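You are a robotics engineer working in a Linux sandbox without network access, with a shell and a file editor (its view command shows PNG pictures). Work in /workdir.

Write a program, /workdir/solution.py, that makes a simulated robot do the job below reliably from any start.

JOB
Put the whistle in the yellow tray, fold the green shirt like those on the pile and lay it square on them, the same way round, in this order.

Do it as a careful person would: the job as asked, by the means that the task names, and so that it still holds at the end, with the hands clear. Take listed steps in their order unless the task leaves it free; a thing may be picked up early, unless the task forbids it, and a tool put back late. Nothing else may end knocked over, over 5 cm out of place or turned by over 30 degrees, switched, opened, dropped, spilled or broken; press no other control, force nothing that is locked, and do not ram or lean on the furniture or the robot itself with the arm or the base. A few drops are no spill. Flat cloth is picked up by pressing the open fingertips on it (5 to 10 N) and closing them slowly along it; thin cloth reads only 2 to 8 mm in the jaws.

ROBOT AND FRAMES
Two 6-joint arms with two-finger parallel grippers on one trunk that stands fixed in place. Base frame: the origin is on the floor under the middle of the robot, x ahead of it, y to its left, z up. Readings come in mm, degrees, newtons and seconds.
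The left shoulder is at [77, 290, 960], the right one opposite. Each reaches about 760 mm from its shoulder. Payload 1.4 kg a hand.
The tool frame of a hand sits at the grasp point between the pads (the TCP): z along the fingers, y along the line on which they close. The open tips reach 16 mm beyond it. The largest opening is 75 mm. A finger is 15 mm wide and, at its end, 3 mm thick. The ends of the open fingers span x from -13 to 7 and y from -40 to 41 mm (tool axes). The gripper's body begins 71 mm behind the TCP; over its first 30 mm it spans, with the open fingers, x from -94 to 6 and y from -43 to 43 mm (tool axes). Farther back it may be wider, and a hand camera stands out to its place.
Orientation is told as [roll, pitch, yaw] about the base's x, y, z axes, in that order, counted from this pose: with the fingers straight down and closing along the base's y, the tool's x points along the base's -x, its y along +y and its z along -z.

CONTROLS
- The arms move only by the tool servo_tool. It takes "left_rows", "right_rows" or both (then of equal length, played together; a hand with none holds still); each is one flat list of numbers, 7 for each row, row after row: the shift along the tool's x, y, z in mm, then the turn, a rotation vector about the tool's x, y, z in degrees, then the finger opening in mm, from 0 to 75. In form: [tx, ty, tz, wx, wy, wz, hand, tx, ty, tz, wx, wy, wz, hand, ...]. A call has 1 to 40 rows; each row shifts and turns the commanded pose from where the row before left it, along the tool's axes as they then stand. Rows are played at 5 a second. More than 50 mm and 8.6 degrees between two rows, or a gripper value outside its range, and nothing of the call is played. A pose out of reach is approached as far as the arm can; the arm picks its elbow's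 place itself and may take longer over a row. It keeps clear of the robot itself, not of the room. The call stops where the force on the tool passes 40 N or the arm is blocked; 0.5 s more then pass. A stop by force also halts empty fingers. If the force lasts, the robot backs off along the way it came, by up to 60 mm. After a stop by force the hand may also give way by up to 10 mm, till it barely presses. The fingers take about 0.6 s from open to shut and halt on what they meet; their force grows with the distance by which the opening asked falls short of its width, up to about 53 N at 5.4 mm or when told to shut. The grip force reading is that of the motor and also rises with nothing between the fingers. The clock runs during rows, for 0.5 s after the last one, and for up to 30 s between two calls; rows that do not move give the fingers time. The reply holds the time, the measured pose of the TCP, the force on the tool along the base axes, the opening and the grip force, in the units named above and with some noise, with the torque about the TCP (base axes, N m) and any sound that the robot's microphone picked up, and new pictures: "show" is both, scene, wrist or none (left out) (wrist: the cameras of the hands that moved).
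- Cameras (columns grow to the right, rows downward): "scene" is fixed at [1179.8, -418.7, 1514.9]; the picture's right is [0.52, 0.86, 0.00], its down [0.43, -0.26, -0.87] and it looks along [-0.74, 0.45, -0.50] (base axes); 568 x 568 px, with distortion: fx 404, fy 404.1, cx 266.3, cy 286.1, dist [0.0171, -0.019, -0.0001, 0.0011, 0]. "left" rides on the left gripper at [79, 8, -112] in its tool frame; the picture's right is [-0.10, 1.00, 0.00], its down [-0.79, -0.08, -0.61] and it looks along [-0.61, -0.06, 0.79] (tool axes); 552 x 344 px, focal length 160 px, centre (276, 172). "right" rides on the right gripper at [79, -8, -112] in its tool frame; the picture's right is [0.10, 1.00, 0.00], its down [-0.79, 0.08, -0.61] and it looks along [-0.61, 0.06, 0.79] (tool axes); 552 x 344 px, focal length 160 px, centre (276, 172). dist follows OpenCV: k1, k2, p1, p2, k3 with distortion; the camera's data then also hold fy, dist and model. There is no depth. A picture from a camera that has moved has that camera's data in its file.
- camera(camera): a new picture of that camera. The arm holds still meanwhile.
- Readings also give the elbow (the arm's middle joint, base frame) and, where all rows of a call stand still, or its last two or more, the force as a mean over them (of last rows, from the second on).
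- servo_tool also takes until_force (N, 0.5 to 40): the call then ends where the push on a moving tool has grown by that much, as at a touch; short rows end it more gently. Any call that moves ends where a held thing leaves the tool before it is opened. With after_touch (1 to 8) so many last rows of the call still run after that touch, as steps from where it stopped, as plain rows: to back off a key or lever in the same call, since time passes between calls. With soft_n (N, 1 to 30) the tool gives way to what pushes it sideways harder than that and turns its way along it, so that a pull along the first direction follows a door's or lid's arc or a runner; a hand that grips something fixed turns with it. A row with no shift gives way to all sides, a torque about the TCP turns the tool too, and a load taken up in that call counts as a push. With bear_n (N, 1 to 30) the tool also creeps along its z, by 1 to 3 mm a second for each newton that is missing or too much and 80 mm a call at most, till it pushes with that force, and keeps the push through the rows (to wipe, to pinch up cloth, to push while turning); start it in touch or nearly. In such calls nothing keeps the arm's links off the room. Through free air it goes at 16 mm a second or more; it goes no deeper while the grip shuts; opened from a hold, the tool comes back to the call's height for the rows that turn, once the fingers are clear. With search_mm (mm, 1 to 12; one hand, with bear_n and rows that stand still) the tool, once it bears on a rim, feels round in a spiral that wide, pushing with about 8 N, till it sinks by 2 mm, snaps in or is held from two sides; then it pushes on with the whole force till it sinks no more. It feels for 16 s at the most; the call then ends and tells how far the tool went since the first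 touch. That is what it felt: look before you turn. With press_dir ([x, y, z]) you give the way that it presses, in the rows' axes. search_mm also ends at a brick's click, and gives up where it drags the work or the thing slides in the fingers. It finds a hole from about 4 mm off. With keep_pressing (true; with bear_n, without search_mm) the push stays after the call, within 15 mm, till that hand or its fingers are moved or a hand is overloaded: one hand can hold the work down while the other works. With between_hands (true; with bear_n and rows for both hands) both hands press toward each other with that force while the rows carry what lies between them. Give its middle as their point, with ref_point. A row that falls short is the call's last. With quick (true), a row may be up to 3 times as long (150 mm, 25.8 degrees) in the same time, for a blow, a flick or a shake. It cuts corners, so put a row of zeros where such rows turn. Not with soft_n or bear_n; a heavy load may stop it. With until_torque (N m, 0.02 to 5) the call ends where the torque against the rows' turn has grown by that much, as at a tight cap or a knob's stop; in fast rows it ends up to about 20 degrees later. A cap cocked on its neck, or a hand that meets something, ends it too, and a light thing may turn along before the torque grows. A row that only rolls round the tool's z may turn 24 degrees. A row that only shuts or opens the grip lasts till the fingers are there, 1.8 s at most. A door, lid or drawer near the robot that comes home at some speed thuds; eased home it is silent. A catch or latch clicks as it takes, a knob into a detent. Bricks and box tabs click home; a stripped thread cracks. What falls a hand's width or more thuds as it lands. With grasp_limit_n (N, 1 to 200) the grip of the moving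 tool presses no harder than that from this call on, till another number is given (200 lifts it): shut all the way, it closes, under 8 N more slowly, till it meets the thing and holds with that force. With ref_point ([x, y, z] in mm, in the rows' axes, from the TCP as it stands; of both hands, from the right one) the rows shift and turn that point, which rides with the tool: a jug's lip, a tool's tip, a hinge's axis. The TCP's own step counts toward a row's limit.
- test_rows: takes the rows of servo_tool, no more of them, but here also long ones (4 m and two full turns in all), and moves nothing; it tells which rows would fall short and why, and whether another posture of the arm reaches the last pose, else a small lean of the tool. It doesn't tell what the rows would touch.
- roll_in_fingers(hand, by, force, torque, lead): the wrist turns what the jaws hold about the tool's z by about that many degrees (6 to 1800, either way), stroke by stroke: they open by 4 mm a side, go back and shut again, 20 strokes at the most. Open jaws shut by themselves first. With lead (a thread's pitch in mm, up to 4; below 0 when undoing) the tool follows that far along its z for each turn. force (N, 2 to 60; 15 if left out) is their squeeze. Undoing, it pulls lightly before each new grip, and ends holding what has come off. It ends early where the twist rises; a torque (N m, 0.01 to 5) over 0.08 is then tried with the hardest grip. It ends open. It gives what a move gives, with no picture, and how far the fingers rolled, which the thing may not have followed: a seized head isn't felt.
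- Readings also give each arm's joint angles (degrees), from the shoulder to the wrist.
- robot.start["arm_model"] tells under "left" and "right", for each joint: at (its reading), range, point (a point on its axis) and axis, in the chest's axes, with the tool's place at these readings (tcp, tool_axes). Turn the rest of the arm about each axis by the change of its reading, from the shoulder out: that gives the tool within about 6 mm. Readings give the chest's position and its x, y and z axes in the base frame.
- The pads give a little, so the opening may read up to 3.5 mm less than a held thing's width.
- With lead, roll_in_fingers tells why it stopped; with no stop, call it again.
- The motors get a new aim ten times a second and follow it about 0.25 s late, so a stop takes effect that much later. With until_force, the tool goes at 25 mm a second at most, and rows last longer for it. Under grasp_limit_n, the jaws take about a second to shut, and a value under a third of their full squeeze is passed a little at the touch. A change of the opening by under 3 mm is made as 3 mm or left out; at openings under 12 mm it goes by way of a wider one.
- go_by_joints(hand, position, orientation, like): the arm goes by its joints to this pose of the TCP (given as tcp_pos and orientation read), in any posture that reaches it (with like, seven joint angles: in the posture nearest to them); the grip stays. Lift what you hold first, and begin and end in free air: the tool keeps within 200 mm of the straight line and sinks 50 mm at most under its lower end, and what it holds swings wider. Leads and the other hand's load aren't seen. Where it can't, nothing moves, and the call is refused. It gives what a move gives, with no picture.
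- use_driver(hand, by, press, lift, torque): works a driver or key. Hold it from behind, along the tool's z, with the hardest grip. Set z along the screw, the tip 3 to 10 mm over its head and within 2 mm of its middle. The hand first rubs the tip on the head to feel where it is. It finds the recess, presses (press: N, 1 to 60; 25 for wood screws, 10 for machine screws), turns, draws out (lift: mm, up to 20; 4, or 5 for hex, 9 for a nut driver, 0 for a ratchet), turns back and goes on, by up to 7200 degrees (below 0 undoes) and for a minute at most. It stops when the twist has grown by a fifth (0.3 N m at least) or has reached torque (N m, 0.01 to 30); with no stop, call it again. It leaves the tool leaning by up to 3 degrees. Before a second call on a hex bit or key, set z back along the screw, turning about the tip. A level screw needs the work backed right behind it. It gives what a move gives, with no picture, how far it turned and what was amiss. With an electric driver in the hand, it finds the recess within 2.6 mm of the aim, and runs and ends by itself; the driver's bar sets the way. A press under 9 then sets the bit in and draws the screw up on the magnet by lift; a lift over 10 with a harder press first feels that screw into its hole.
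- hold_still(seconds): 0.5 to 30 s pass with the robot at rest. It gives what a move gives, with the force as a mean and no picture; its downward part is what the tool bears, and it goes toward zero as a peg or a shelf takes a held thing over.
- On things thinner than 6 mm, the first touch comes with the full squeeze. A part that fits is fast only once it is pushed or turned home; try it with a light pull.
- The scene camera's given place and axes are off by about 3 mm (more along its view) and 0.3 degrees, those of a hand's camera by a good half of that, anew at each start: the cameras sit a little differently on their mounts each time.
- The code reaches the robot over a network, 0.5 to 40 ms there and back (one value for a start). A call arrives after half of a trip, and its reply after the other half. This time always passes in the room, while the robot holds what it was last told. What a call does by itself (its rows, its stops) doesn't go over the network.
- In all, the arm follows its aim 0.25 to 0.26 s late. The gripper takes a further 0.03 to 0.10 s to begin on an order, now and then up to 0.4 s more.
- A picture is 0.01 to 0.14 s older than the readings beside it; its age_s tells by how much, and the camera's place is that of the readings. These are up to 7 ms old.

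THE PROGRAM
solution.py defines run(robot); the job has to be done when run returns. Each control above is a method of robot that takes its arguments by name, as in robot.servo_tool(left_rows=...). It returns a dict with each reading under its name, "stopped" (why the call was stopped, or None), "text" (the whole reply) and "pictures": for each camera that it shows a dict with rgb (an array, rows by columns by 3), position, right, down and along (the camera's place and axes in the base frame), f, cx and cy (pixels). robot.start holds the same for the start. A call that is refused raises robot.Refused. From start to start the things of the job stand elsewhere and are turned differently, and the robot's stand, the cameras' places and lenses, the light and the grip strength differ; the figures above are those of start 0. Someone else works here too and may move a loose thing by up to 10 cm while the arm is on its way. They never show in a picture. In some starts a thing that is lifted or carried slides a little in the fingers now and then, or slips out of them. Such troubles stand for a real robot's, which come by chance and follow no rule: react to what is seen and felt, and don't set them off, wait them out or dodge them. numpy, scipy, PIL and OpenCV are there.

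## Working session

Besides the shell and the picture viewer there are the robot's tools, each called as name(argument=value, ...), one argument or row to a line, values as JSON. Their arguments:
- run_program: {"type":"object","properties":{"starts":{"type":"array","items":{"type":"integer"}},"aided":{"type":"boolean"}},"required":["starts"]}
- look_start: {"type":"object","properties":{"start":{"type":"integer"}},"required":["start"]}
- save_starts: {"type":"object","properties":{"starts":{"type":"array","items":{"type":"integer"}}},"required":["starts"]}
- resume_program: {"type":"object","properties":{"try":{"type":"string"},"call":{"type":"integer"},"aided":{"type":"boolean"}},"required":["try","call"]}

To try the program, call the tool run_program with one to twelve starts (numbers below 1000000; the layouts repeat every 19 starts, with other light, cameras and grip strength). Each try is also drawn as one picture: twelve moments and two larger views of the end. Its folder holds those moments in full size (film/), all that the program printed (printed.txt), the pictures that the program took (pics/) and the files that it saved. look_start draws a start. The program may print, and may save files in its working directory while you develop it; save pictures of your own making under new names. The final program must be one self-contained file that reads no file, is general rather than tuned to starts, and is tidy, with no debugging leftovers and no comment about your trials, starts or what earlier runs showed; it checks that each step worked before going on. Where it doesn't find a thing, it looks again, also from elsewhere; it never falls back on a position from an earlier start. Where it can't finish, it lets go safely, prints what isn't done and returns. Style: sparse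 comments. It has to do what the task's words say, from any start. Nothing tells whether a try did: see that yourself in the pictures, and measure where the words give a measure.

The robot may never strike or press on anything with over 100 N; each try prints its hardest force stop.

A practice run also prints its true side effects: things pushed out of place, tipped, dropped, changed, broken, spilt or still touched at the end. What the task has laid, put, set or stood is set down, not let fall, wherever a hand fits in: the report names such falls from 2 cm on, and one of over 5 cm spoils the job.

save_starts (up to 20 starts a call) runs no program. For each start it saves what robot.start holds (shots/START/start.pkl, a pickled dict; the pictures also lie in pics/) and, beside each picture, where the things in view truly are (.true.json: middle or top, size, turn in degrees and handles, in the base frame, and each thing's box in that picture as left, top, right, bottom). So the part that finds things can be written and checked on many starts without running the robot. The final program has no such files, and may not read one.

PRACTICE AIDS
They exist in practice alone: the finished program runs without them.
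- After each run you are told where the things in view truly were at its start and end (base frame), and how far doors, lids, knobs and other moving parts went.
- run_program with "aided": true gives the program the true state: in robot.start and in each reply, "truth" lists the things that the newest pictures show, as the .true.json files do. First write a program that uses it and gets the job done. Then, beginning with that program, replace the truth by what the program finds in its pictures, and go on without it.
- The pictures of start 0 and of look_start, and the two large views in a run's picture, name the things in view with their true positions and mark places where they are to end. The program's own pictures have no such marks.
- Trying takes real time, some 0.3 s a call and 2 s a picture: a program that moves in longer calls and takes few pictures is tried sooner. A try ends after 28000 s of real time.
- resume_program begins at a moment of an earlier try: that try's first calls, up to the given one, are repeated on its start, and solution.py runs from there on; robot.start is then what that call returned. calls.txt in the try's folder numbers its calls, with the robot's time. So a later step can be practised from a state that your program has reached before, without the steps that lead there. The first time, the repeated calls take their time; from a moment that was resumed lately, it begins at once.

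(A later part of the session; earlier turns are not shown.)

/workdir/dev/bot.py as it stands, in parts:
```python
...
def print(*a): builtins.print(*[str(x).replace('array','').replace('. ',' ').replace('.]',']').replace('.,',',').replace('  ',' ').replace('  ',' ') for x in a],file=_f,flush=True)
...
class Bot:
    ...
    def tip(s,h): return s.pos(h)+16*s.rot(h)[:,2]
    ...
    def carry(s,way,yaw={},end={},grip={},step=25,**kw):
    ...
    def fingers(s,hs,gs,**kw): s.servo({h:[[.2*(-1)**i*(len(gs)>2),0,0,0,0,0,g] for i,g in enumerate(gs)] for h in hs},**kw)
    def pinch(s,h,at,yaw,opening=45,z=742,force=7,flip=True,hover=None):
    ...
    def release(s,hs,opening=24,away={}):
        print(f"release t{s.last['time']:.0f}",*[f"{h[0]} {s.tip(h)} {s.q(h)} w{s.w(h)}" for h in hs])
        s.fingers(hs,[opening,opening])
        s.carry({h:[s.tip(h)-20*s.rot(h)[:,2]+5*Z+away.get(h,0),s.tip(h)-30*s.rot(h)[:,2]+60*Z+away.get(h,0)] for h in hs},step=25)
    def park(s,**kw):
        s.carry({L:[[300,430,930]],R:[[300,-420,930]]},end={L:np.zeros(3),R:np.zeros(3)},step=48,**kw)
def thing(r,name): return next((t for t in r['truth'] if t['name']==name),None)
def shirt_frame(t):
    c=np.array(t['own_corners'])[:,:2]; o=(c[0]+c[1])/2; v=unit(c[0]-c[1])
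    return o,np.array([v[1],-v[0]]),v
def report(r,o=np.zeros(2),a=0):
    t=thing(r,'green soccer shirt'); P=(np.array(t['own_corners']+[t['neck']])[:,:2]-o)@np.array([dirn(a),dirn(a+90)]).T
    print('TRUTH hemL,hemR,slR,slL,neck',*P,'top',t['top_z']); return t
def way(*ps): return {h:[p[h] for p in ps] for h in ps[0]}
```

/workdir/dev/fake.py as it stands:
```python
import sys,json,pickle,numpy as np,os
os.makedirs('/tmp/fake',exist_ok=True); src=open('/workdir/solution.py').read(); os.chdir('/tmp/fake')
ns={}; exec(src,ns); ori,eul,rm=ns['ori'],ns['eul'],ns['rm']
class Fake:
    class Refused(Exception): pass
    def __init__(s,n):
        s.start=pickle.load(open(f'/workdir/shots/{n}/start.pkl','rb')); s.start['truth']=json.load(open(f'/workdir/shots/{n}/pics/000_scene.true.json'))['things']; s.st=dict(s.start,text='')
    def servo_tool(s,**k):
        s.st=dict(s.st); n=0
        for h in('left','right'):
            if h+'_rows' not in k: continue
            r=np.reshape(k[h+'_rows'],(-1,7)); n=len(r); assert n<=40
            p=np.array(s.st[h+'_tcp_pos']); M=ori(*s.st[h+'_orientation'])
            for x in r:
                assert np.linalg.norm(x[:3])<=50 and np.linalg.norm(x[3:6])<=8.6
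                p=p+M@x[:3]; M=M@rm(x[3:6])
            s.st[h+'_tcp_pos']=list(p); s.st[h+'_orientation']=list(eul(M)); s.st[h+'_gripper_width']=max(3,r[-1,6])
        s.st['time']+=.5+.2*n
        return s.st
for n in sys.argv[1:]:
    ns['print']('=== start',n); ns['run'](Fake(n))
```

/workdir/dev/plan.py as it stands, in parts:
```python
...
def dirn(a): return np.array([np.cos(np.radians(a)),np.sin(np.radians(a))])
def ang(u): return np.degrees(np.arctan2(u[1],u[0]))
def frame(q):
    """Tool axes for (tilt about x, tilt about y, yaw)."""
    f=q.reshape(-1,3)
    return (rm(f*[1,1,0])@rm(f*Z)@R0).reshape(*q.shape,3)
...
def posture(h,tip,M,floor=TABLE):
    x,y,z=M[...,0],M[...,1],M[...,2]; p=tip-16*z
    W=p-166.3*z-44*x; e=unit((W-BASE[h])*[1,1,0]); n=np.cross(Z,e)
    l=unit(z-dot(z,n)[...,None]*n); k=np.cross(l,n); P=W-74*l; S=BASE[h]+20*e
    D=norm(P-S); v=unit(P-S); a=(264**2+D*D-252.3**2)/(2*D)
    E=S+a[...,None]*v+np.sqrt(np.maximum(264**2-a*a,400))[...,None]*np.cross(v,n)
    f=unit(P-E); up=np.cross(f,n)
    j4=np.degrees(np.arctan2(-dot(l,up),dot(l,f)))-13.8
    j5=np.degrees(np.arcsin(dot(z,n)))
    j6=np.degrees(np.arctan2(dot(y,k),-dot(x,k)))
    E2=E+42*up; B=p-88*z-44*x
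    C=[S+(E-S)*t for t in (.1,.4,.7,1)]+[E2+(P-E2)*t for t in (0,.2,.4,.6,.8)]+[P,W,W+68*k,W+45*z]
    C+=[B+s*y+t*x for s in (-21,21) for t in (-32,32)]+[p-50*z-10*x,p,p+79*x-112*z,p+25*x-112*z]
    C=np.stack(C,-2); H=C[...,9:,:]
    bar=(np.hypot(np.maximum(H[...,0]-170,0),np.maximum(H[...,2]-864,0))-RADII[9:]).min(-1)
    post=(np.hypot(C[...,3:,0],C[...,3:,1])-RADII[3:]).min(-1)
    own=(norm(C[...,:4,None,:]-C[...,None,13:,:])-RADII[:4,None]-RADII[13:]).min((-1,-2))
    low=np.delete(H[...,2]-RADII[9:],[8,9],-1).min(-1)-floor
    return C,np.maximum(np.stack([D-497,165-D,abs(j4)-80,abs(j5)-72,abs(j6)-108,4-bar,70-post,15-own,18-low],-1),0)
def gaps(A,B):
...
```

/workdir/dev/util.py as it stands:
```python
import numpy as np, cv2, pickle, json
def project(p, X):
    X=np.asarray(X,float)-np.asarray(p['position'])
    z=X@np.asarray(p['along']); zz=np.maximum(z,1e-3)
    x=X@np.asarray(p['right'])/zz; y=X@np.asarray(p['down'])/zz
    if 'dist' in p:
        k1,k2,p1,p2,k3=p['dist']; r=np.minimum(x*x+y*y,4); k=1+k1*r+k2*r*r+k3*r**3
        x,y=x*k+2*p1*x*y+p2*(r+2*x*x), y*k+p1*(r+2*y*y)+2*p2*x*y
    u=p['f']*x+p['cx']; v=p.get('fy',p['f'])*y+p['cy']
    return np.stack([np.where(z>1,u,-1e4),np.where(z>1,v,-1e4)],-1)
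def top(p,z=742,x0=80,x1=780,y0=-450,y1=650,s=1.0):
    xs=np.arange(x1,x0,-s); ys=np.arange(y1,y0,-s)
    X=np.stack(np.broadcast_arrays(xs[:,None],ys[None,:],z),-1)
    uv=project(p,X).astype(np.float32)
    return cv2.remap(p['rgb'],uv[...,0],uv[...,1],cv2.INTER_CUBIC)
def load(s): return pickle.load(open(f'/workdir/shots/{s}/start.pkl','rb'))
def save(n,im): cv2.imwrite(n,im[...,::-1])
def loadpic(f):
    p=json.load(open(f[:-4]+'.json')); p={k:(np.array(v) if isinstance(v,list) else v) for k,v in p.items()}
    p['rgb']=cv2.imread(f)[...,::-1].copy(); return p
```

```bash
cd /workdir; for d in runs/009_*; do echo == $d; cut -c1-150 $d/log.txt | grep -v release; done; cd dev; python3 grid.py 9 0,3,15,1 s2 h4 h5 p7; cp t.png t1.png;  python3 grid.py 9 5,7,18,2 s2 h4 h5 p7
```

```text
== runs/009_start0
1 45 7
pinch t16 r [392 119 746] [15 -2 84] c9 w 4.3
pinch t32 l [406 351 740] [ 0 0 83] c9 w 3.6
TRUTH hemL,hemR,slR,slL,neck [155 150] [ 155 -136] [ 93 -168] [ 86 156] [187 -5] top 767.0
pinch t62 r [275 184 750] [ 9 -10 36] c4 w 3.6
pinch t72 l [384 244 744] [-12 21 30] c8 w 4.3
TRUTH hemL,hemR,slR,slL,neck [70 41] [54 -4] [34 8] [ 13 -22] [93 38] top 825.0
cpu 2 wall 562
== runs/009_start1
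1 70 7
pinch t16 r [366 78 744] [ 2 -0 88] c8 w 3.5
pinch t32 l [374 316 741] [-2 0 88] c8 w 4.1
TRUTH hemL,hemR,slR,slL,neck [165 142] [ 167 -143] [ 99 -169] [ 82 195] [191 1] top 770.0
pinch t66 r [276 180 748] [ 8 -9 34] c3 w 7.3
pinch t82 l [383 234 743] [-14 22 31] c8 w 8.1
TRUTH hemL,hemR,slR,slL,neck [52 43] [ 73 -42] [43 5] [-14 14] [87 52] top 822.0
cpu 2 wall 607
== runs/009_start15
1 55 10
pinch t15 r [388 -21 743] [-1 0 91] c8 w 4.7
pinch t32 l [389 218 740] [-1 -1 91] c8 w 3.9
TRUTH hemL,hemR,slR,slL,neck [155 151] [ 152 -135] [ 73 -184] [ 96 174] [190 -7] top 777.0
pinch t65 r [278 172 747] [ 5 -9 29] c2 w 7.0
pinch t80 l [382 225 742] [-14 24 31] c8 w 7.3
TEXT right hand out of reach, approached as far as the arm can: row 15 (row 15: the arm would meet the robot's body; short by 5.0 mm and 1.0 degrees)
TRUTH hemL,hemR,slR,slL,neck [60 10] [ 81 -43] [49 1] [ -7 -36] [97 -3] top 827.0
cpu 2 wall 673
== runs/009_start18
-1 55 10
pinch t19 r [427 72 742] [ 4 0 -69] c5 w 4.4
pinch t34 l [352 297 740] [ 0 1 -74] c6 w 4.3
TRUTH hemL,hemR,slR,slL,neck [148 148] [ 142 -148] [ 79 -169] [ 90 178] [178 -3] top 773.0
pinch t68 r [260 18 743] [-0 2 5] c0 w 7.4
pinch t83 l [388 35 749] [-10 26 26] c15 w 6.6
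TEXT right hand out of reach, approached as far as the arm can: row 12 (row 12: the arm would meet the robot's body; short by 6.0 mm and 0.0 degrees)
TRUTH hemL,hemR,slR,slL,neck [63 -1] [ 46 -53] [ 0 19] [ 34 -10] [94 2] top 825.0
cpu 2 wall 611
== runs/009_start2
-1 70 7
pinch t17 r [359 179 750] [23 -1 87] c13 w 3.8
pinch t34 l [362 410 743] [-0 -1 89] c12 w 4.1
TRUTH hemL,hemR,slR,slL,neck [156 163] [ 180 -132] [ 95 -165] [ 80 172] [185 13] top 763.0
pinch t67 r [269 110 748] [1 1 5] c0 w 7.0
 PLAN gap 27 {'right': ([ 0, 0, 0, 0, 0, 20, 0, 0, 0])} {'left': ([408, 118, 755]), 'right': ([269, 110, 759])}
TEXT right hand out of reach, approached as far as the arm can: row 9 (row 9: the arm would meet the robot's body; short by 2.0 mm and 6.0 degrees)
pinch t76 l [394 152 779] [-8 17 2] c410 w 0.0
 PLAN gap 16 {} {'left': ([408, 118, 755])}
TEXT stopped in row 14 (left hand): the held thing left the tool; the commanded pose is now the measured one
pinch t92 l [392 114 750] [-3 25 6] c410 w 6.7
TRUTH hemL,hemR,slR,slL,neck [98 34] [ 81 -59] [10 9] [47 1] [102 -58] top 826.0
cpu 2 wall 740
== runs/009_start3
1 60 7
pinch t17 r [438 143 746] [ 28 9 -68] c13 w 3.7
pinch t33 l [375 365 739] [ -0 1 -76] c9 w 3.7
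TRUTH hemL,hemR,slR,slL,neck [160 153] [ 118 -114] [ 68 -171] [133 180] [175 -15] top 773.0
pinch t57 r [265 160 749] [ 4 -6 33] c2 w 6.2
TEXT the right forearm leant on something, up to 11 N
TEXT the right forearm leant on something, up to 10 N
TEXT the right forearm leant on something, up to 10 N
TEXT the right forearm leant on something, up to 6 N
pinch t73 l [378 224 748] [-15 21 29] c8 w 6.2
TEXT the right forearm leant on something, up to 7 N
TRUTH hemL,hemR,slR,slL,neck [70 16] [ 66 -57] [ 9 -5] [ 43 -10] [84 22] top 825.0
cpu 2 wall 591
== runs/009_start5
-1 45 7
pinch t15 r [381 72 743] [ 3 0 89] c8 w 3.9
pinch t31 l [394 308 744] [-1 -1 89] c8 w 3.5
TRUTH hemL,hemR,slR,slL,neck [153 121] [ 134 -135] [ 91 -164] [145 143] [183 12] top 789.0
pinch t62 r [270 66 745] [0 1 5] c0 w 6.9
pinch t73 l [401 77 744] [ 0 -3 16] c33 w 4.2
TEXT right hand out of reach, approached as far as the arm can: row 14 (row 14: the arm would meet the robot's body; short by 9.0 mm and 1.0 degrees)
TRUTH hemL,hemR,slR,slL,neck [57 47] [39 22] [ 2 56] [-27 -12] [87 25] top 831.0
cpu 2 wall 630
== runs/009_start7
-1 60 7
pinch t12 r [431 9 743] [-1 -2 93] c9 w 2.0
pinch t29 l [418 248 743] [ -2 -2 -87] c8 w 3.8
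TRUTH hemL,hemR,slR,slL,neck [168 160] [ 163 -128] [ 92 -156] [ 86 178] [183 7] top 766.0
pinch t60 r [269 -2 744] [0 1 4] c0 w 6.2
pinch t76 l [395 8 741] [-14 26 34] c23 w 6.8
TRUTH hemL,hemR,slR,slL,neck [94 29] [ 50 -55] [-12 -6] [29 -6] [102 -37] top 826.0
cpu 2 wall 685
```

View /workdir/dev/t1.png

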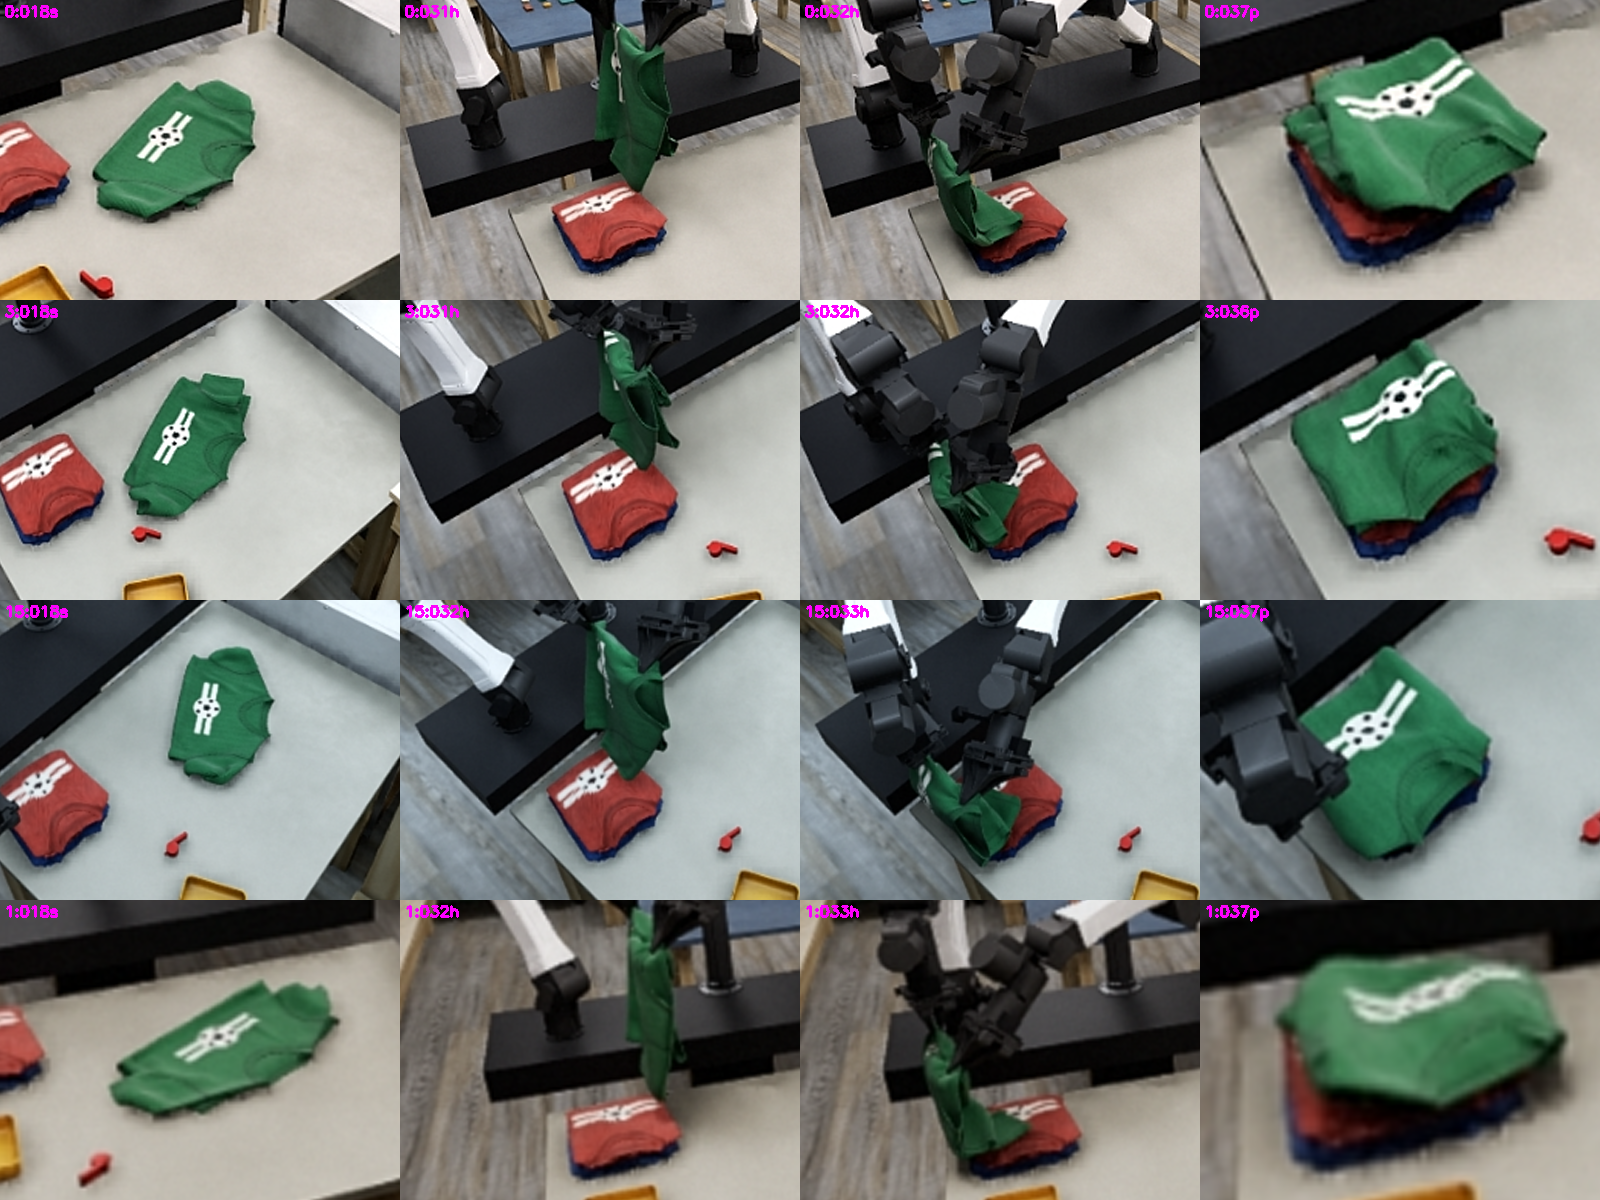

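View /workdir/dev/t.png

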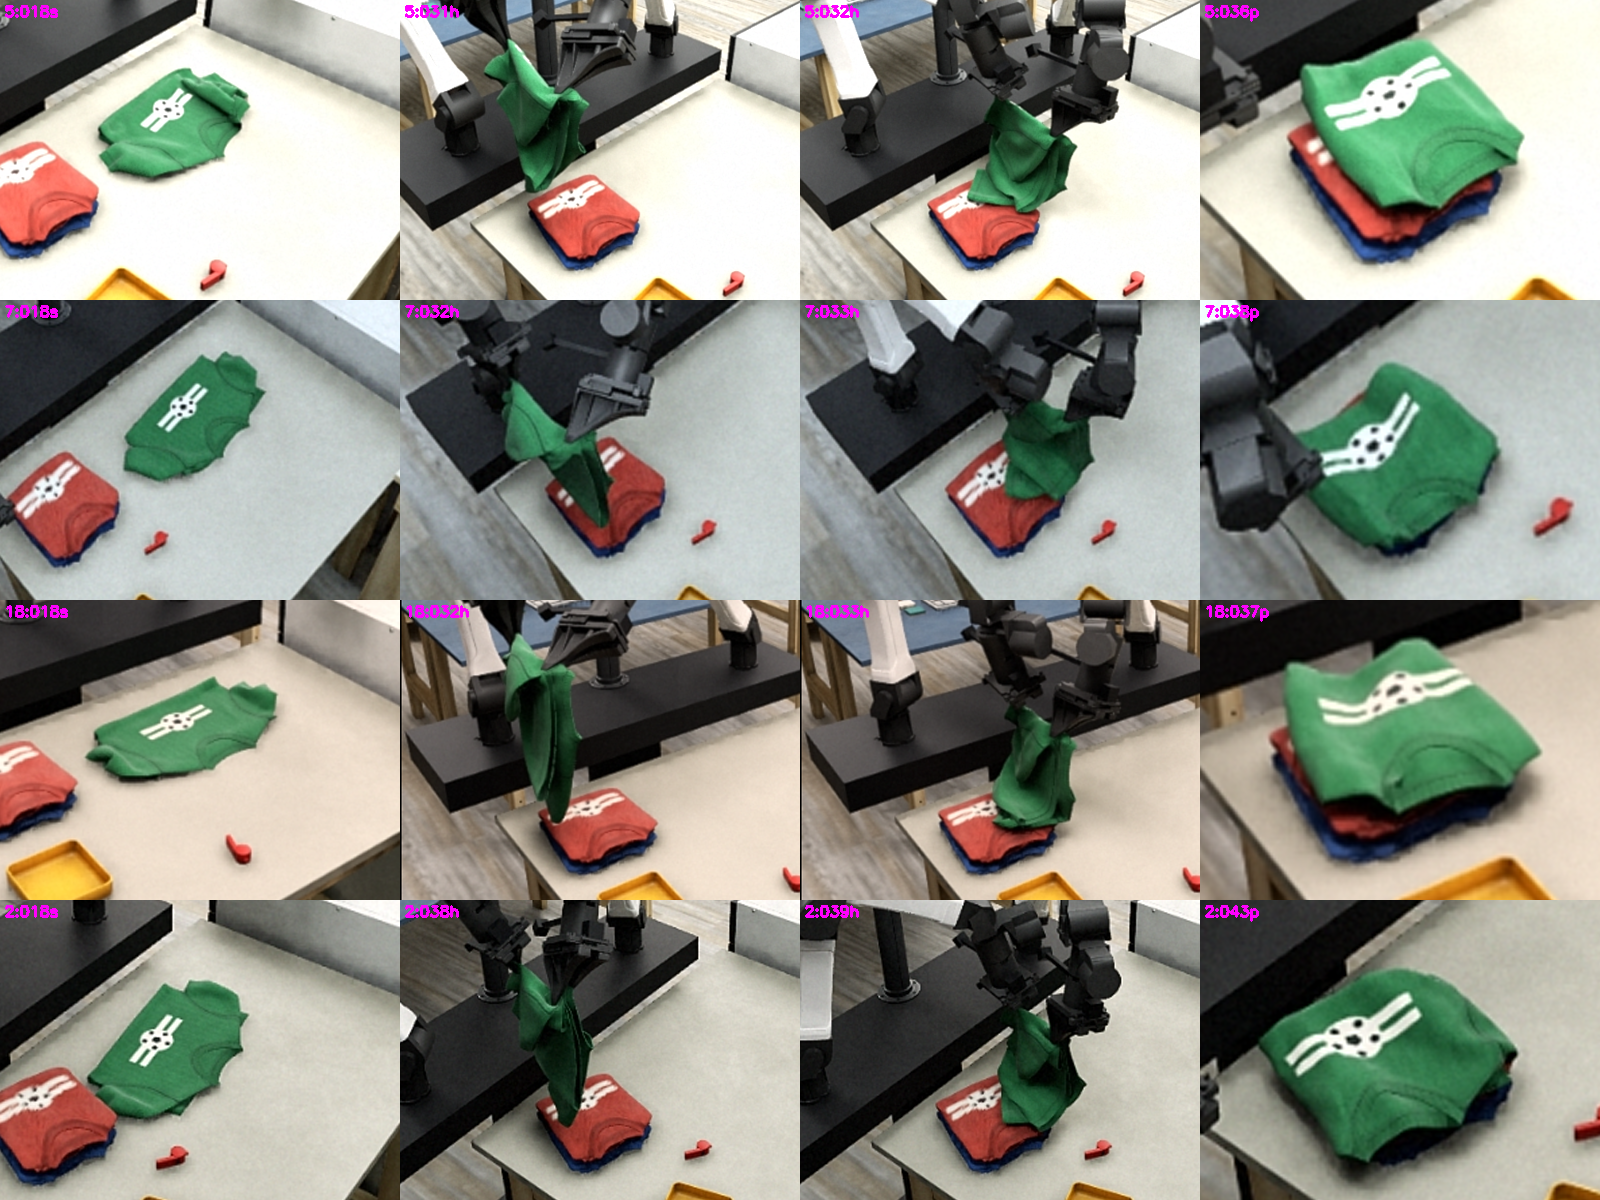

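```bash
cd /workdir
ls runs/009_start18/film; python3 -c "
import cv2
a=cv2.imread('runs/009_start18/film.png');print(a.shape)
b=cv2.imread('runs/009_start15/film.png')
h=a.shape[0]; cv2.imwrite('dev/t.png',cv2.vconcat([a[int(h*.56):],b[int(h*.56):]]))"
```

```text
00_0s.png
01_18s.png
02_25s.png
03_37s.png
04_48s.png
05_59s.png
06_67s.png
07_82s.png
08_87s.png
09_97s.png
10_100s.png
11_107s.png
(1000, 1280, 3)
```

View /workdir/dev/t.png

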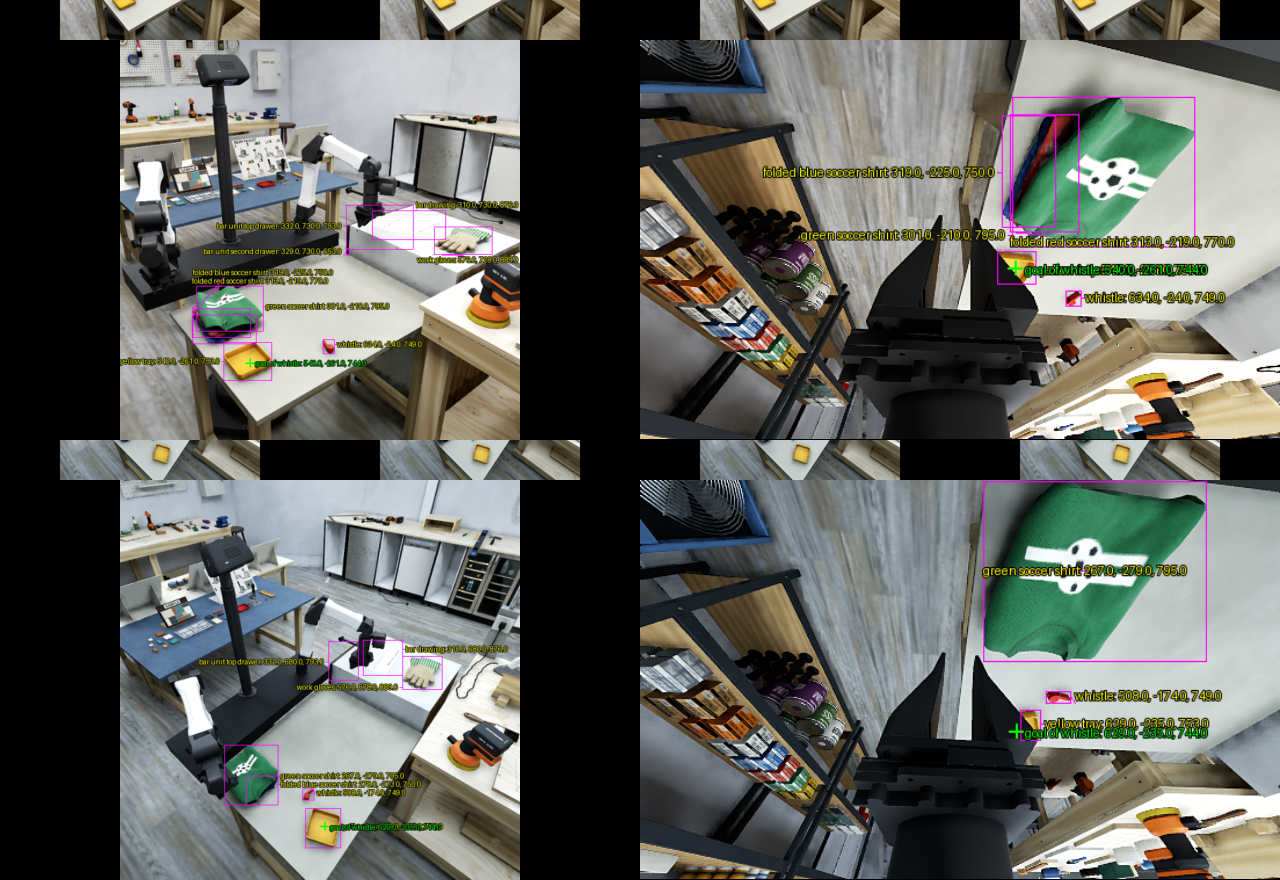

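```bash
cd /workdir/dev; python3 - <<'E'
s=open('bot.py').read()
s=s.replace("""    def park(s""","""    def overhead(s,h,c,z=1045,tilt=12,**kw):
        q=np.array([0,tilt,0.]); M=frame(q); tip=np.array([*c,z])-M@[79,0,-128]
        s.carry({h:[[*tip[:2],max(tip[2],s.tip(h)[2])],tip]},end={h:q},step=45,grip={h:75},show='wrist',**kw)
    def park(s""")
s=s.replace("4-bar","4-bar")
open('bot.py','w').write(s)
p=open('plan.py').read()
p=p.replace("4-bar,70-post","14-bar,70-post").replace("GAP=28","GAP=32")
open('plan.py','w').write(p)
E
cat > e8.py <<'E'
T=742
VAR={578.6:(1,0),634.1:(1,1),404.0:(1,0),498.3:(1,1),571.8:(-1,0),549.3:(-1,1),503.9:(-1,0),432.5:(-1,1)}
def run(robot):
    t0=time.time()
    b=Bot(robot); f=robot.start['pictures']['scene']['f']; side,stroke=VAR[round(f,1)]; op,force=55,10; print(side,stroke)
    o,u,v=shirt_frame(thing(robot.start,'green soccer shirt')); a0=ang(u)
    pile=thing(robot.start,'folded red soccer shirt'); pc=np.array(pile['centre'][:2]); pa=pile['yaw']+90; pu=dirn(pa); pv=dirn(pa+90)
    b.park(); b.overhead(R,pc)
    c0=o+u*196
    b.pinch(R,c0-120*v,a0+90,hover=[380,430,900]); b.pinch(L,c0+120*v,a0+90)
    def pair(c,a,z,d=240): return {L:[*(c+d/2*dirn(a+90)),z],R:[*(c-d/2*dirn(a+90)),z]}
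    a1=30 if side>0 else 10; u1=dirn(a1); v1=dirn(a1+90)
    c1=np.array([315,max(pc[1]+250,70)]) if side>0 else np.array([255,min(pc[1]+330,max(180,pc[1]+260))])
    top=c1+u1*215
    b.carry(way(pair(c0-u*10,a0,T+60),pair(c0-u*20,a0,T+225),pair(top,a1,T+225)),yaw={h:b.yaw[h]+a1-a0 for h in (L,R)},step=20,show='scene')
    b.carry(way(*[pair(c1+u1*s,a1,T+z) for s,z in ((165,170),(60,55),(25,30),(0,8))]),step=15)
    b.release([L,R]); b.park(show='scene'); t=report(b.last,c1,a1)
    neck=np.array(t['neck'][:2]); UN,UF=218,343; vp=92
    b.pinch(R,neck+u1*(UN-386)+v1*side*vp,a1,op,force=force,z=745)
    b.pinch(L,neck+u1*(UF-386)+v1*side*vp,a1,op,force=force,z=745)
    def line(n,a,w,z): return {R:[*(n+dirn(a)*(UN-386)+dirn(a+90)*side*w),z],L:[*(n+dirn(a)*(UF-386)+dirn(a+90)*side*w),z]}
    n2=pc+pu*97; P=781; g=24; b.floor=780
    b.carry(way(line(neck,a1,80,T+60),line(neck,a1,20,T+220),line(neck,a1,0,T+350)),step=20)
    b.carry(way(line(n2,pa,62,P+335)),yaw={h:b.yaw[h]+pa-a1 for h in (L,R)},step=20,show='scene')
    b.carry(way(line(n2,pa,-38,P+242-g)),step=12,show='scene')
    b.carry(way(line(n2,pa,-96,P+184-g)),step=12,show='scene')
    b.carry(way(*[line(n2,pa,w,P+z) for w,z in ((-55,128),(5,72))]),step=12,show='scene')
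    b.carry(way(*[line(n2,pa,w,P+z) for w,z in ((40,45),(70,28))]),step=12,show='scene')
    if stroke:
        b.fingers([L,R],[20,20]); b.carry(way(line(n2,pa,100,P+32),line(n2,pa,120,P+80)),step=15)
    else: b.release([L,R])
    b.park(show='scene'); report(b.last,pc,pa); b.overhead(R,pc)
    print('cpu',round(b.cpu),'wall',round(time.time()-t0))
E
cat plan.py bot.py e8.py > ../solution.py; python3 fake.py 18 11 0 8 2 16 5 6; grep -E "===|PLAN" /tmp/fake/log.txt | cut -c1-200
```

```text
=== start 18
=== start 11
=== start 0
=== start 8
=== start 2
=== start 16
=== start 5
=== start 6
```

run_program(
  starts=[18,11,0,8,2,16,5,6],
  aided=true,
)

```text
start 18: the program ran to its end; ended at 104 s after 33 calls; force stops 0; side effects: none; picture: runs/010_start18/film.png
truly, at the start (base frame, mm): whistle middle [634.0, -24.0, 749.0], turned 161.0 degrees; tray top [540.0, -261.0, 744.0], turned -92.0 degrees; green soccer shirt middle [404.0, 185.0, 742.0], its own corners (two of the hem, then the upper outer ends) [[166.0, 273.0, 742.0], [249.0, -16.0, 742.0], [565.0, -8.0, 743.0], [438.0, 434.0, 743.0]], the middle of its top edge [578.0, 235.0, 742.0], 100% lying open; folded red soccer shirt middle [313.0, -219.0, 770.0], turned -90.0 degrees; folded blue soccer shirt middle [319.0, -225.0, 750.0], turned -93.0 degrees; yellow tray middle [540.0, -261.0, 753.0], turned -92.0 degrees
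truly, at the end (base frame, mm): whistle middle [634.0, -24.0, 749.0], turned 161.0 degrees; tray top [540.0, -261.0, 744.0], turned -92.0 degrees; green soccer shirt middle [309.0, -212.0, 796.0], its own corners (two of the hem, then the upper outer ends) [[391.0, -180.0, 782.0], [404.0, -255.0, 782.0], [369.0, -224.0, 781.0], [281.0, -231.0, 782.0]], the middle of its top edge [405.0, -197.0, 784.0], 28% lying open; folded red soccer shirt middle [313.0, -219.0, 770.0], turned -90.0 degrees; folded blue soccer shirt middle [319.0, -225.0, 750.0], turned -93.0 degrees; yellow tray middle [540.0, -261.0, 753.0], turned -92.0 degrees; bar drawing middle [310.0, 730.0, 876.0], its own corners [[188.0, 857.0, 876.0], [217.0, 580.0, 877.0], [432.0, 603.0, 876.0], [403.0, 880.0, 876.0]], 100% lying open; bar unit top drawer middle [332.0, 730.0, 793.0], slid to 0.0 (shut 0.0, open 420.0); work gloves middle [576.0, 728.0, 889.0], turned -82.0 degrees; bar unit second drawer middle [329.0, 730.0, 653.0], slid to 0.0 (shut 0.0, open 420.0)
truly, parts that move: bar unit top drawer slides from 0 (shut) to 420 (open) mm: 0 at the start, 0 to 0 on the way, 0 at the end; bar unit second drawer slides from 0 (shut) to 420 (open) mm: 0 at the start, 0 to 0 on the way, 0 at the end

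start 11: the program ran to its end; ended at 122 s after 33 calls; force stops 0; side effects: none; picture: runs/010_start11/film.png
truly, at the start (base frame, mm): whistle middle [589.0, 6.0, 749.0], turned -17.0 degrees; tray top [538.0, -165.0, 744.0], turned -78.0 degrees; green soccer shirt middle [399.0, 286.0, 742.0], its own corners (two of the hem, then the upper outer ends) [[186.0, 426.0, 742.0], [202.0, 125.0, 742.0], [512.0, 62.0, 743.0], [488.0, 521.0, 743.0]], the middle of its top edge [579.0, 296.0, 742.0], 100% lying open; folded red soccer shirt middle [297.0, -85.0, 770.0], turned -94.0 degrees; folded blue soccer shirt middle [302.0, -92.0, 750.0], turned -96.0 degrees; yellow tray middle [538.0, -165.0, 753.0], turned -78.0 degrees
truly, at the end (base frame, mm): whistle middle [589.0, 6.0, 749.0], turned -17.0 degrees; tray top [538.0, -165.0, 744.0], turned -78.0 degrees; green soccer shirt middle [301.0, -75.0, 794.0], its own corners (two of the hem, then the upper outer ends) [[394.0, -46.0, 782.0], [380.0, -93.0, 782.0], [331.0, -97.0, 782.0], [330.0, -91.0, 785.0]], the middle of its top edge [391.0, -70.0, 788.0], 30% lying open; folded red soccer shirt middle [297.0, -85.0, 770.0], turned -94.0 degrees; folded blue soccer shirt middle [302.0, -92.0, 750.0], turned -96.0 degrees; yellow tray middle [538.0, -165.0, 753.0], turned -78.0 degrees; bar drawing middle [310.0, 830.0, 876.0], its own corners [[188.0, 957.0, 876.0], [217.0, 680.0, 877.0], [432.0, 703.0, 876.0], [403.0, 980.0, 876.0]], 100% lying open; bar unit top drawer middle [332.0, 830.0, 793.0], slid to 0.0 (shut 0.0, open 420.0)
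truly, parts that move: bar unit top drawer slides from 0 (shut) to 420 (open) mm: 0 at the start, 0 to 0 on the way, 0 at the end

start 0: the program ran to its end; ended at 124 s after 33 calls; force stops 0; side effects: none; picture: runs/010_start0/film.png
truly, at the start (base frame, mm): whistle middle [573.0, -120.0, 749.0], turned -167.0 degrees; tray top [574.0, -224.0, 744.0], turned -87.0 degrees; green soccer shirt middle [415.0, 237.0, 742.0], its own corners (two of the hem, then the upper outer ends) [[222.0, 402.0, 742.0], [199.0, 102.0, 742.0], [498.0, 0.0, 743.0], [533.0, 459.0, 743.0]], the middle of its top edge [594.0, 223.0, 742.0], 100% lying open; folded red soccer shirt middle [301.0, -147.0, 770.0], turned -85.0 degrees; folded blue soccer shirt middle [308.0, -152.0, 750.0], turned -87.0 degrees; yellow tray middle [574.0, -224.0, 753.0], turned -87.0 degrees
truly, at the end (base frame, mm): whistle middle [573.0, -120.0, 749.0], turned -167.0 degrees; tray top [574.0, -224.0, 744.0], turned -87.0 degrees; green soccer shirt middle [301.0, -143.0, 793.0], its own corners (two of the hem, then the upper outer ends) [[389.0, -99.0, 782.0], [399.0, -169.0, 782.0], [339.0, -151.0, 782.0], [313.0, -167.0, 790.0]], the middle of its top edge [392.0, -119.0, 789.0], 30% lying open; folded red soccer shirt middle [301.0, -147.0, 770.0], turned -85.0 degrees; folded blue soccer shirt middle [308.0, -152.0, 750.0], turned -87.0 degrees; yellow tray middle [574.0, -224.0, 753.0], turned -87.0 degrees; bar drawing middle [310.0, 780.0, 876.0], its own corners [[188.0, 907.0, 876.0], [217.0, 630.0, 877.0], [432.0, 653.0, 876.0], [403.0, 930.0, 876.0]], 100% lying open; bar unit top drawer middle [332.0, 780.0, 793.0], slid to 0.0 (shut 0.0, open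 420.0)
truly, parts that move: bar unit top drawer slides from 0 (shut) to 420 (open) mm: 0 at the start, 0 to 0 on the way, 0 at the end

start 8: the program ran to its end; ended at 112 s after 33 calls; force stops 0; side effects: none; picture: runs/010_start8/film.png
truly, at the start (base frame, mm): whistle middle [560.0, -67.0, 749.0], turned -17.0 degrees; tray top [558.0, -276.0, 744.0], turned -90.0 degrees; green soccer shirt middle [420.0, 185.0, 742.0], its own corners (two of the hem, then the upper outer ends) [[176.0, 255.0, 742.0], [281.0, -28.0, 742.0], [595.0, 4.0, 743.0], [435.0, 436.0, 743.0]], the middle of its top edge [589.0, 247.0, 742.0], 100% lying open; folded red soccer shirt middle [272.0, -139.0, 770.0], turned -96.0 degrees; folded blue soccer shirt middle [277.0, -146.0, 750.0], turned -98.0 degrees; yellow tray middle [558.0, -276.0, 753.0], turned -90.0 degrees
truly, at the end (base frame, mm): whistle middle [560.0, -67.0, 749.0], turned -17.0 degrees; tray top [558.0, -276.0, 744.0], turned -90.0 degrees; green soccer shirt middle [274.0, -119.0, 794.0], its own corners (two of the hem, then the upper outer ends) [[350.0, -111.0, 782.0], [365.0, -165.0, 782.0], [319.0, -149.0, 782.0], [266.0, -146.0, 788.0]], the middle of its top edge [371.0, -116.0, 788.0], 30% lying open; folded red soccer shirt middle [272.0, -139.0, 770.0], turned -96.0 degrees; folded blue soccer shirt middle [277.0, -146.0, 750.0], turned -98.0 degrees; bar drawing middle [310.0, 730.0, 876.0], its own corners [[188.0, 857.0, 876.0], [217.0, 580.0, 877.0], [432.0, 603.0, 876.0], [403.0, 880.0, 876.0]], 100% lying open; yellow tray middle [558.0, -276.0, 753.0], turned -90.0 degrees; bar unit top drawer middle [332.0, 730.0, 793.0], slid to 0.0 (shut 0.0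, open 420.0); work gloves middle [576.0, 728.0, 889.0], turned -82.0 degrees; bar unit second drawer middle [329.0, 730.0, 653.0], slid to 0.0 (shut 0.0, open 420.0)
truly, parts that move: bar unit top drawer slides from 0 (shut) to 420 (open) mm: 0 at the start, 0 to 0 on the way, 0 at the end; orbital sander switch slides from 0 (shut) to 13 (open) mm: 0 at the start, 0 to 0 on the way, 0 at the end; bar unit second drawer slides from 0 (shut) to 420 (open) mm: 0 at the start, 0 to 0 on the way, 0 at the end

start 2: the program ran to its end; ended at 114 s after 33 calls; force stops 0; side effects: none; picture: runs/010_start2/film.png
truly, at the start (base frame, mm): whistle middle [489.0, -19.0, 749.0], turned -124.0 degrees; tray top [575.0, -148.0, 744.0], turned -73.0 degrees; green soccer shirt middle [375.0, 297.0, 742.0], its own corners (two of the hem, then the upper outer ends) [[169.0, 446.0, 742.0], [171.0, 145.0, 742.0], [478.0, 68.0, 743.0], [474.0, 528.0, 743.0]], the middle of its top edge [555.0, 299.0, 742.0], 100% lying open; folded red soccer shirt middle [296.0, -81.0, 770.0], turned -106.0 degrees; folded blue soccer shirt middle [297.0, -90.0, 750.0], turned -109.0 degrees; yellow tray middle [575.0, -148.0, 753.0], turned -73.0 degrees
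truly, at the end (base frame, mm): whistle middle [489.0, -19.0, 749.0], turned -124.0 degrees; tray top [575.0, -148.0, 744.0], turned -73.0 degrees; green soccer shirt middle [302.0, -95.0, 796.0], its own corners (two of the hem, then the upper outer ends) [[384.0, -123.0, 782.0], [355.0, -157.0, 782.0], [328.0, -92.0, 796.0], [331.0, -90.0, 782.0]], the middle of its top edge [394.0, -123.0, 790.0], 27% lying open; folded red soccer shirt middle [296.0, -81.0, 770.0], turned -106.0 degrees; folded blue soccer shirt middle [297.0, -90.0, 750.0], turned -109.0 degrees; yellow tray middle [575.0, -148.0, 753.0], turned -73.0 degrees; bar drawing middle [310.0, 830.0, 876.0], its own corners [[188.0, 957.0, 876.0], [217.0, 680.0, 877.0], [432.0, 703.0, 876.0], [403.0, 980.0, 876.0]], 100% lying open; bar unit top drawer middle [332.0, 830.0, 793.0], slid to 0.0 (shut 0.0, open 420.0)
truly, parts that move: bar unit top drawer slides from 0 (shut) to 420 (open) mm: 0 at the start, 0 to 0 on the way, 0 at the end

start 16: the program ran to its end; ended at 116 s after 33 calls; force stops 0; side effects: kt shirt is still touched; picture: runs/010_start16/film.png
truly, at the start (base frame, mm): whistle middle [478.0, -6.0, 749.0], turned -48.0 degrees; tray top [597.0, -139.0, 744.0], turned -114.0 degrees; green soccer shirt middle [380.0, 260.0, 742.0], its own corners (two of the hem, then the upper outer ends) [[167.0, 400.0, 742.0], [183.0, 99.0, 743.0], [493.0, 36.0, 743.0], [469.0, 496.0, 743.0]], the middle of its top edge [560.0, 270.0, 742.0], 100% lying open; folded red soccer shirt middle [283.0, -130.0, 770.0], turned -86.0 degrees; folded blue soccer shirt middle [290.0, -135.0, 750.0], turned -89.0 degrees; yellow tray middle [597.0, -139.0,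 753.0], turned -114.0 degrees
truly, at the end (base frame, mm): whistle middle [478.0, -6.0, 749.0], turned -48.0 degrees; tray top [597.0, -139.0, 744.0], turned -114.0 degrees; green soccer shirt middle [294.0, -140.0, 796.0], its own corners (two of the hem, then the upper outer ends) [[392.0, -109.0, 768.0], [381.0, -194.0, 779.0], [280.0, -147.0, 782.0], [334.0, -126.0, 782.0]], the middle of its top edge [387.0, -147.0, 794.0], 26% lying open; folded red soccer shirt middle [283.0, -130.0, 770.0], turned -86.0 degrees; folded blue soccer shirt middle [290.0, -135.0, 750.0], turned -89.0 degrees; yellow tray middle [597.0, -139.0, 753.0], turned -114.0 degrees
truly, parts that move: bar unit top drawer slides from 0 (shut) to 420 (open) mm: 0 at the start, 0 to 0 on the way, 0 at the end

start 5: the program ran to its end; ended at 114 s after 33 calls; force stops 0; side effects: none; picture: runs/010_start5/film.png
truly, at the start (base frame, mm): whistle middle [586.0, -102.0, 749.0], turned -101.0 degrees; tray top [552.0, -244.0, 744.0], turned -86.0 degrees; green soccer shirt middle [401.0, 193.0, 742.0], its own corners (two of the hem, then the upper outer ends) [[198.0, 347.0, 742.0], [193.0, 46.0, 742.0], [498.0, -39.0, 743.0], [506.0, 421.0, 743.0]], the middle of its top edge [581.0, 190.0, 742.0], 100% lying open; folded red soccer shirt middle [299.0, -187.0, 770.0], turned -96.0 degrees; folded blue soccer shirt middle [304.0, -194.0, 750.0], turned -98.0 degrees; yellow tray middle [552.0, -244.0, 753.0], turned -86.0 degrees
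truly, at the end (base frame, mm): whistle middle [586.0, -102.0, 749.0], turned -101.0 degrees; tray top [552.0, -244.0, 744.0], turned -86.0 degrees; green soccer shirt middle [290.0, -174.0, 794.0], its own corners (two of the hem, then the upper outer ends) [[363.0, -159.0, 783.0], [336.0, -201.0, 783.0], [286.0, -159.0, 786.0], [298.0, -191.0, 782.0]], the middle of its top edge [396.0, -198.0, 784.0], 30% lying open; folded red soccer shirt middle [299.0, -187.0, 770.0], turned -96.0 degrees; folded blue soccer shirt middle [304.0, -194.0, 750.0], turned -98.0 degrees; yellow tray middle [552.0, -244.0, 753.0], turned -86.0 degrees
truly, parts that move: bar unit top drawer slides from 0 (shut) to 420 (open) mm: 0 at the start, 0 to 0 on the way, 0 at the end; bar unit second drawer slides from 0 (shut) to 420 (open) mm: 0 at the start, 0 to 0 on the way, 0 at the end

start 6: the program ran to its end; ended at 111 s after 33 calls; force stops 0; side effects: none; picture: runs/010_start6/film.png
truly, at the start (base frame, mm): whistle middle [392.0, -68.0, 749.0], turned -157.0 degrees; tray top [584.0, -145.0, 744.0], turned -117.0 degrees; green soccer shirt middle [396.0, 194.0, 742.0], its own corners (two of the hem, then the upper outer ends) [[182.0, 332.0, 742.0], [200.0, 32.0, 742.0], [510.0, -29.0, 743.0], [483.0, 430.0, 743.0]], the middle of its top edge [576.0, 205.0, 742.0], 100% lying open; folded red soccer shirt middle [284.0, -210.0, 770.0], turned -86.0 degrees; folded blue soccer shirt middle [292.0, -216.0, 750.0], turned -89.0 degrees; yellow tray middle [584.0, -145.0, 753.0], turned -117.0 degrees
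truly, at the end (base frame, mm): whistle middle [392.0, -68.0, 749.0], turned -157.0 degrees; tray top [584.0, -145.0, 744.0], turned -117.0 degrees; green soccer shirt middle [281.0, -180.0, 794.0], its own corners (two of the hem, then the upper outer ends) [[384.0, -186.0, 783.0], [364.0, -202.0, 782.0], [270.0, -150.0, 790.0], [303.0, -214.0, 782.0]], the middle of its top edge [374.0, -172.0, 796.0], 26% lying open; folded red soccer shirt middle [284.0, -210.0, 770.0], turned -86.0 degrees; folded blue soccer shirt middle [292.0, -216.0, 750.0], turned -89.0 degrees; yellow tray middle [584.0, -145.0, 753.0], turned -117.0 degrees; bar drawing middle [310.0, 730.0, 876.0], its own corners [[188.0, 857.0, 876.0], [217.0, 580.0, 877.0], [432.0, 603.0, 876.0], [403.0, 880.0, 876.0]], 100% lying open; bar unit top drawer middle [332.0, 730.0, 793.0], slid to 0.0 (shut 0.0, open 420.0); work gloves middle [576.0, 728.0, 889.0], turned -82.0 degrees
truly, parts that move: bar unit top drawer slides from 0 (shut) to 420 (open) mm: 0 at the start, 0 to 0 on the way, 0 at the end; orbital sander switch slides from 0 (shut) to 13 (open) mm: 0 at the start, 0 to 0 on the way, 0 at the end
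```

```bash
cd /workdir; for d in runs/010_*; do echo == $d; cut -c1-130 $d/log.txt | grep -vE "release|cpu" | sed 's/hemL,hemR,slR,slL,neck//; s/out of reach, approached as far as the arm can//'; done; cd dev; python3 grid.py 10 18,11,0,8 s2 p4 p5 p6 p7 p8 r1 r-1
```

```text
== runs/010_start0
1 0
pinch t20 r [399 119 746] [16 -2 83] c10 w 3.6
pinch t37 l [415 352 740] [ 1 -0 85] c9 w 4.0
TRUTH  [159 162] [ 169 -132] [ 62 -173] [ 77 192] [170 2] top 772.0
pinch t78 r [273 190 750] [11 -8 48] c11 w 6.8
pinch t92 l [363 239 744] [-18 29 32] c13 w 7.9
TRUTH  [92 40] [ 96 -30] [38 -7] [ 10 -21] [93 20] top 828.0
== runs/010_start11
1 1
pinch t20 r [397 169 751] [27 -0 89] c16 w 3.6
pinch t36 l [385 406 741] [ 1 -0 -87] c13 w 4.4
TRUTH  [122 144] [ 184 -119] [ 77 -162] [119 200] [169 10] top 769.0
pinch t76 r [270 263 754] [ 25 -15 59] c29 w 5.5
pinch t90 l [358 309 743] [-12 21 31] c16 w 7.0
TRUTH  [94 46] [83 -2] [ 35 -10] [33 -4] [93 22] top 820.0
== runs/010_start16
-1 1
pinch t20 r [380 143 749] [18 -1 91] c12 w 4.3
pinch t36 l [370 381 742] [ 1 -1 -86] c10 w 4.0
TRUTH  [155 158] [ 177 -131] [ 88 -165] [ 79 159] [180 7] top 764.0
pinch t69 r [277 103 747] [ 2 2 10] c0 w 7.3
pinch t84 l [382 120 742] [-3 29 8] c21 w 7.6
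TEXT right hand : row 7 (row 7: the arm would meet the robot's body; short by 10.0 m
TEXT right hand : row 1 (row 1: the arm would meet the robot's body; short by 11.0 m
TEXT right hand : row 1 (row 1: the arm would meet the robot's body; short by 18.0 m
TRUTH  [110 13] [ 93 -71] [ -4 -17] [51 0] [103 -24] top 826.0
 PLAN gap -36 {} {'right': ([ 334, -130, 903])}
TEXT stopped in row 12 (left hand): the arm was blocked (arm near the other arm); the commanded pose is now the measured one
== runs/010_start18
1 0
pinch t19 r [432 74 742] [ 4 1 -69] c5 w 4.3
pinch t29 l [361 298 740] [ -1 1 -73] c5 w 3.0
TRUTH  [155 152] [ 162 -142] [ 88 -172] [ 76 190] [173 6] top 773.0
pinch t60 r [270 157 745] [ 5 -5 41] c5 w 7.3
pinch t76 l [368 207 748] [-17 25 32] c12 w 7.6
TRUTH  [78 39] [ 91 -36] [56 -5] [-32 -12] [92 22] top 826.0
== runs/010_start2
-1 0
pinch t21 r [363 180 750] [24 -1 86] c14 w 4.3
pinch t36 l [369 420 740] [ 1 -1 -90] c12 w 4.1
TRUTH  [156 161] [ 162 -127] [ 84 -164] [ 74 169] [173 5] top 765.0
pinch t70 r [272 99 747] [ 1 2 10] c0 w 6.7
pinch t85 l [387 120 745] [-4 10 33] c40 w 7.2
TRUTH  [ 96 -16] [ 78 -57] [34 -2] [36 1] [106 -13] top 824.0
== runs/010_start5
-1 0
pinch t21 r [388 72 743] [ 5 0 88] c8 w 3.6
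pinch t38 l [401 310 744] [-0 -2 89] c8 w 2.7
TRUTH  [136 124] [ 130 -121] [ 52 -172] [ 70 156] [184 -3] top 778.0
pinch t72 r [285 47 745] [-1 2 10] c0 w 6.2
pinch t87 l [403 72 741] [-1 8 3] c15 w 7.1
TEXT right hand : row 6 (row 6: the arm would meet the robot's body; short by 12.0 m
TEXT right hand : row 1 (row 1: the arm would meet the robot's body; short by 26.0 m
TEXT right hand : row 1 (row 1: the arm would meet the robot's body; short by 16.0 m
TRUTH  [61 35] [ 39 -10] [-16 26] [-1 -4] [98 0] top 841.0
 PLAN gap -6 {} {'right': ([ 350, -187, 903])}
== runs/010_start6
-1 1
pinch t20 r [394 68 744] [ 5 0 93] c9 w 4.0
pinch t36 l [383 315 741] [ -2 -1 -86] c8 w 4.0
TRUTH  [161 141] [ 168 -132] [ 80 -170] [ 79 161] [177 -3] top 767.0
pinch t68 r [279 30 745] [1 2 9] c0 w 7.6
pinch t83 l [400 47 742] [-1 6 3] c17 w 6.8
TEXT right hand : row 12 (row 12: the arm would meet the robot's body; short by 12.0
TEXT right hand : row 1 (row 1: the arm would meet the robot's body; short by 11.0 m
TEXT right hand : row 1 (row 1: the arm would meet the robot's body; short by 13.0 m
TRUTH  [101 17] [80 2] [-10 61] [19 -5] [92 32] top 818.0
== runs/010_start8
1 1
pinch t20 r [457 76 744] [ 7 2 -70] c5 w 3.9
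pinch t35 l [371 297 740] [ 1 -0 -69] c5 w 4.2
TRUTH  [148 155] [ 169 -137] [ 75 -168] [ 79 170] [175 -2] top 769.0
pinch t67 r [275 197 749] [ 12 -10 46] c10 w 7.3
pinch t81 l [371 245 745] [-17 28 31] c12 w 6.7
TRUTH  [75 36] [ 95 -16] [48 -5] [-5 -8] [96 33] top 823.0
```

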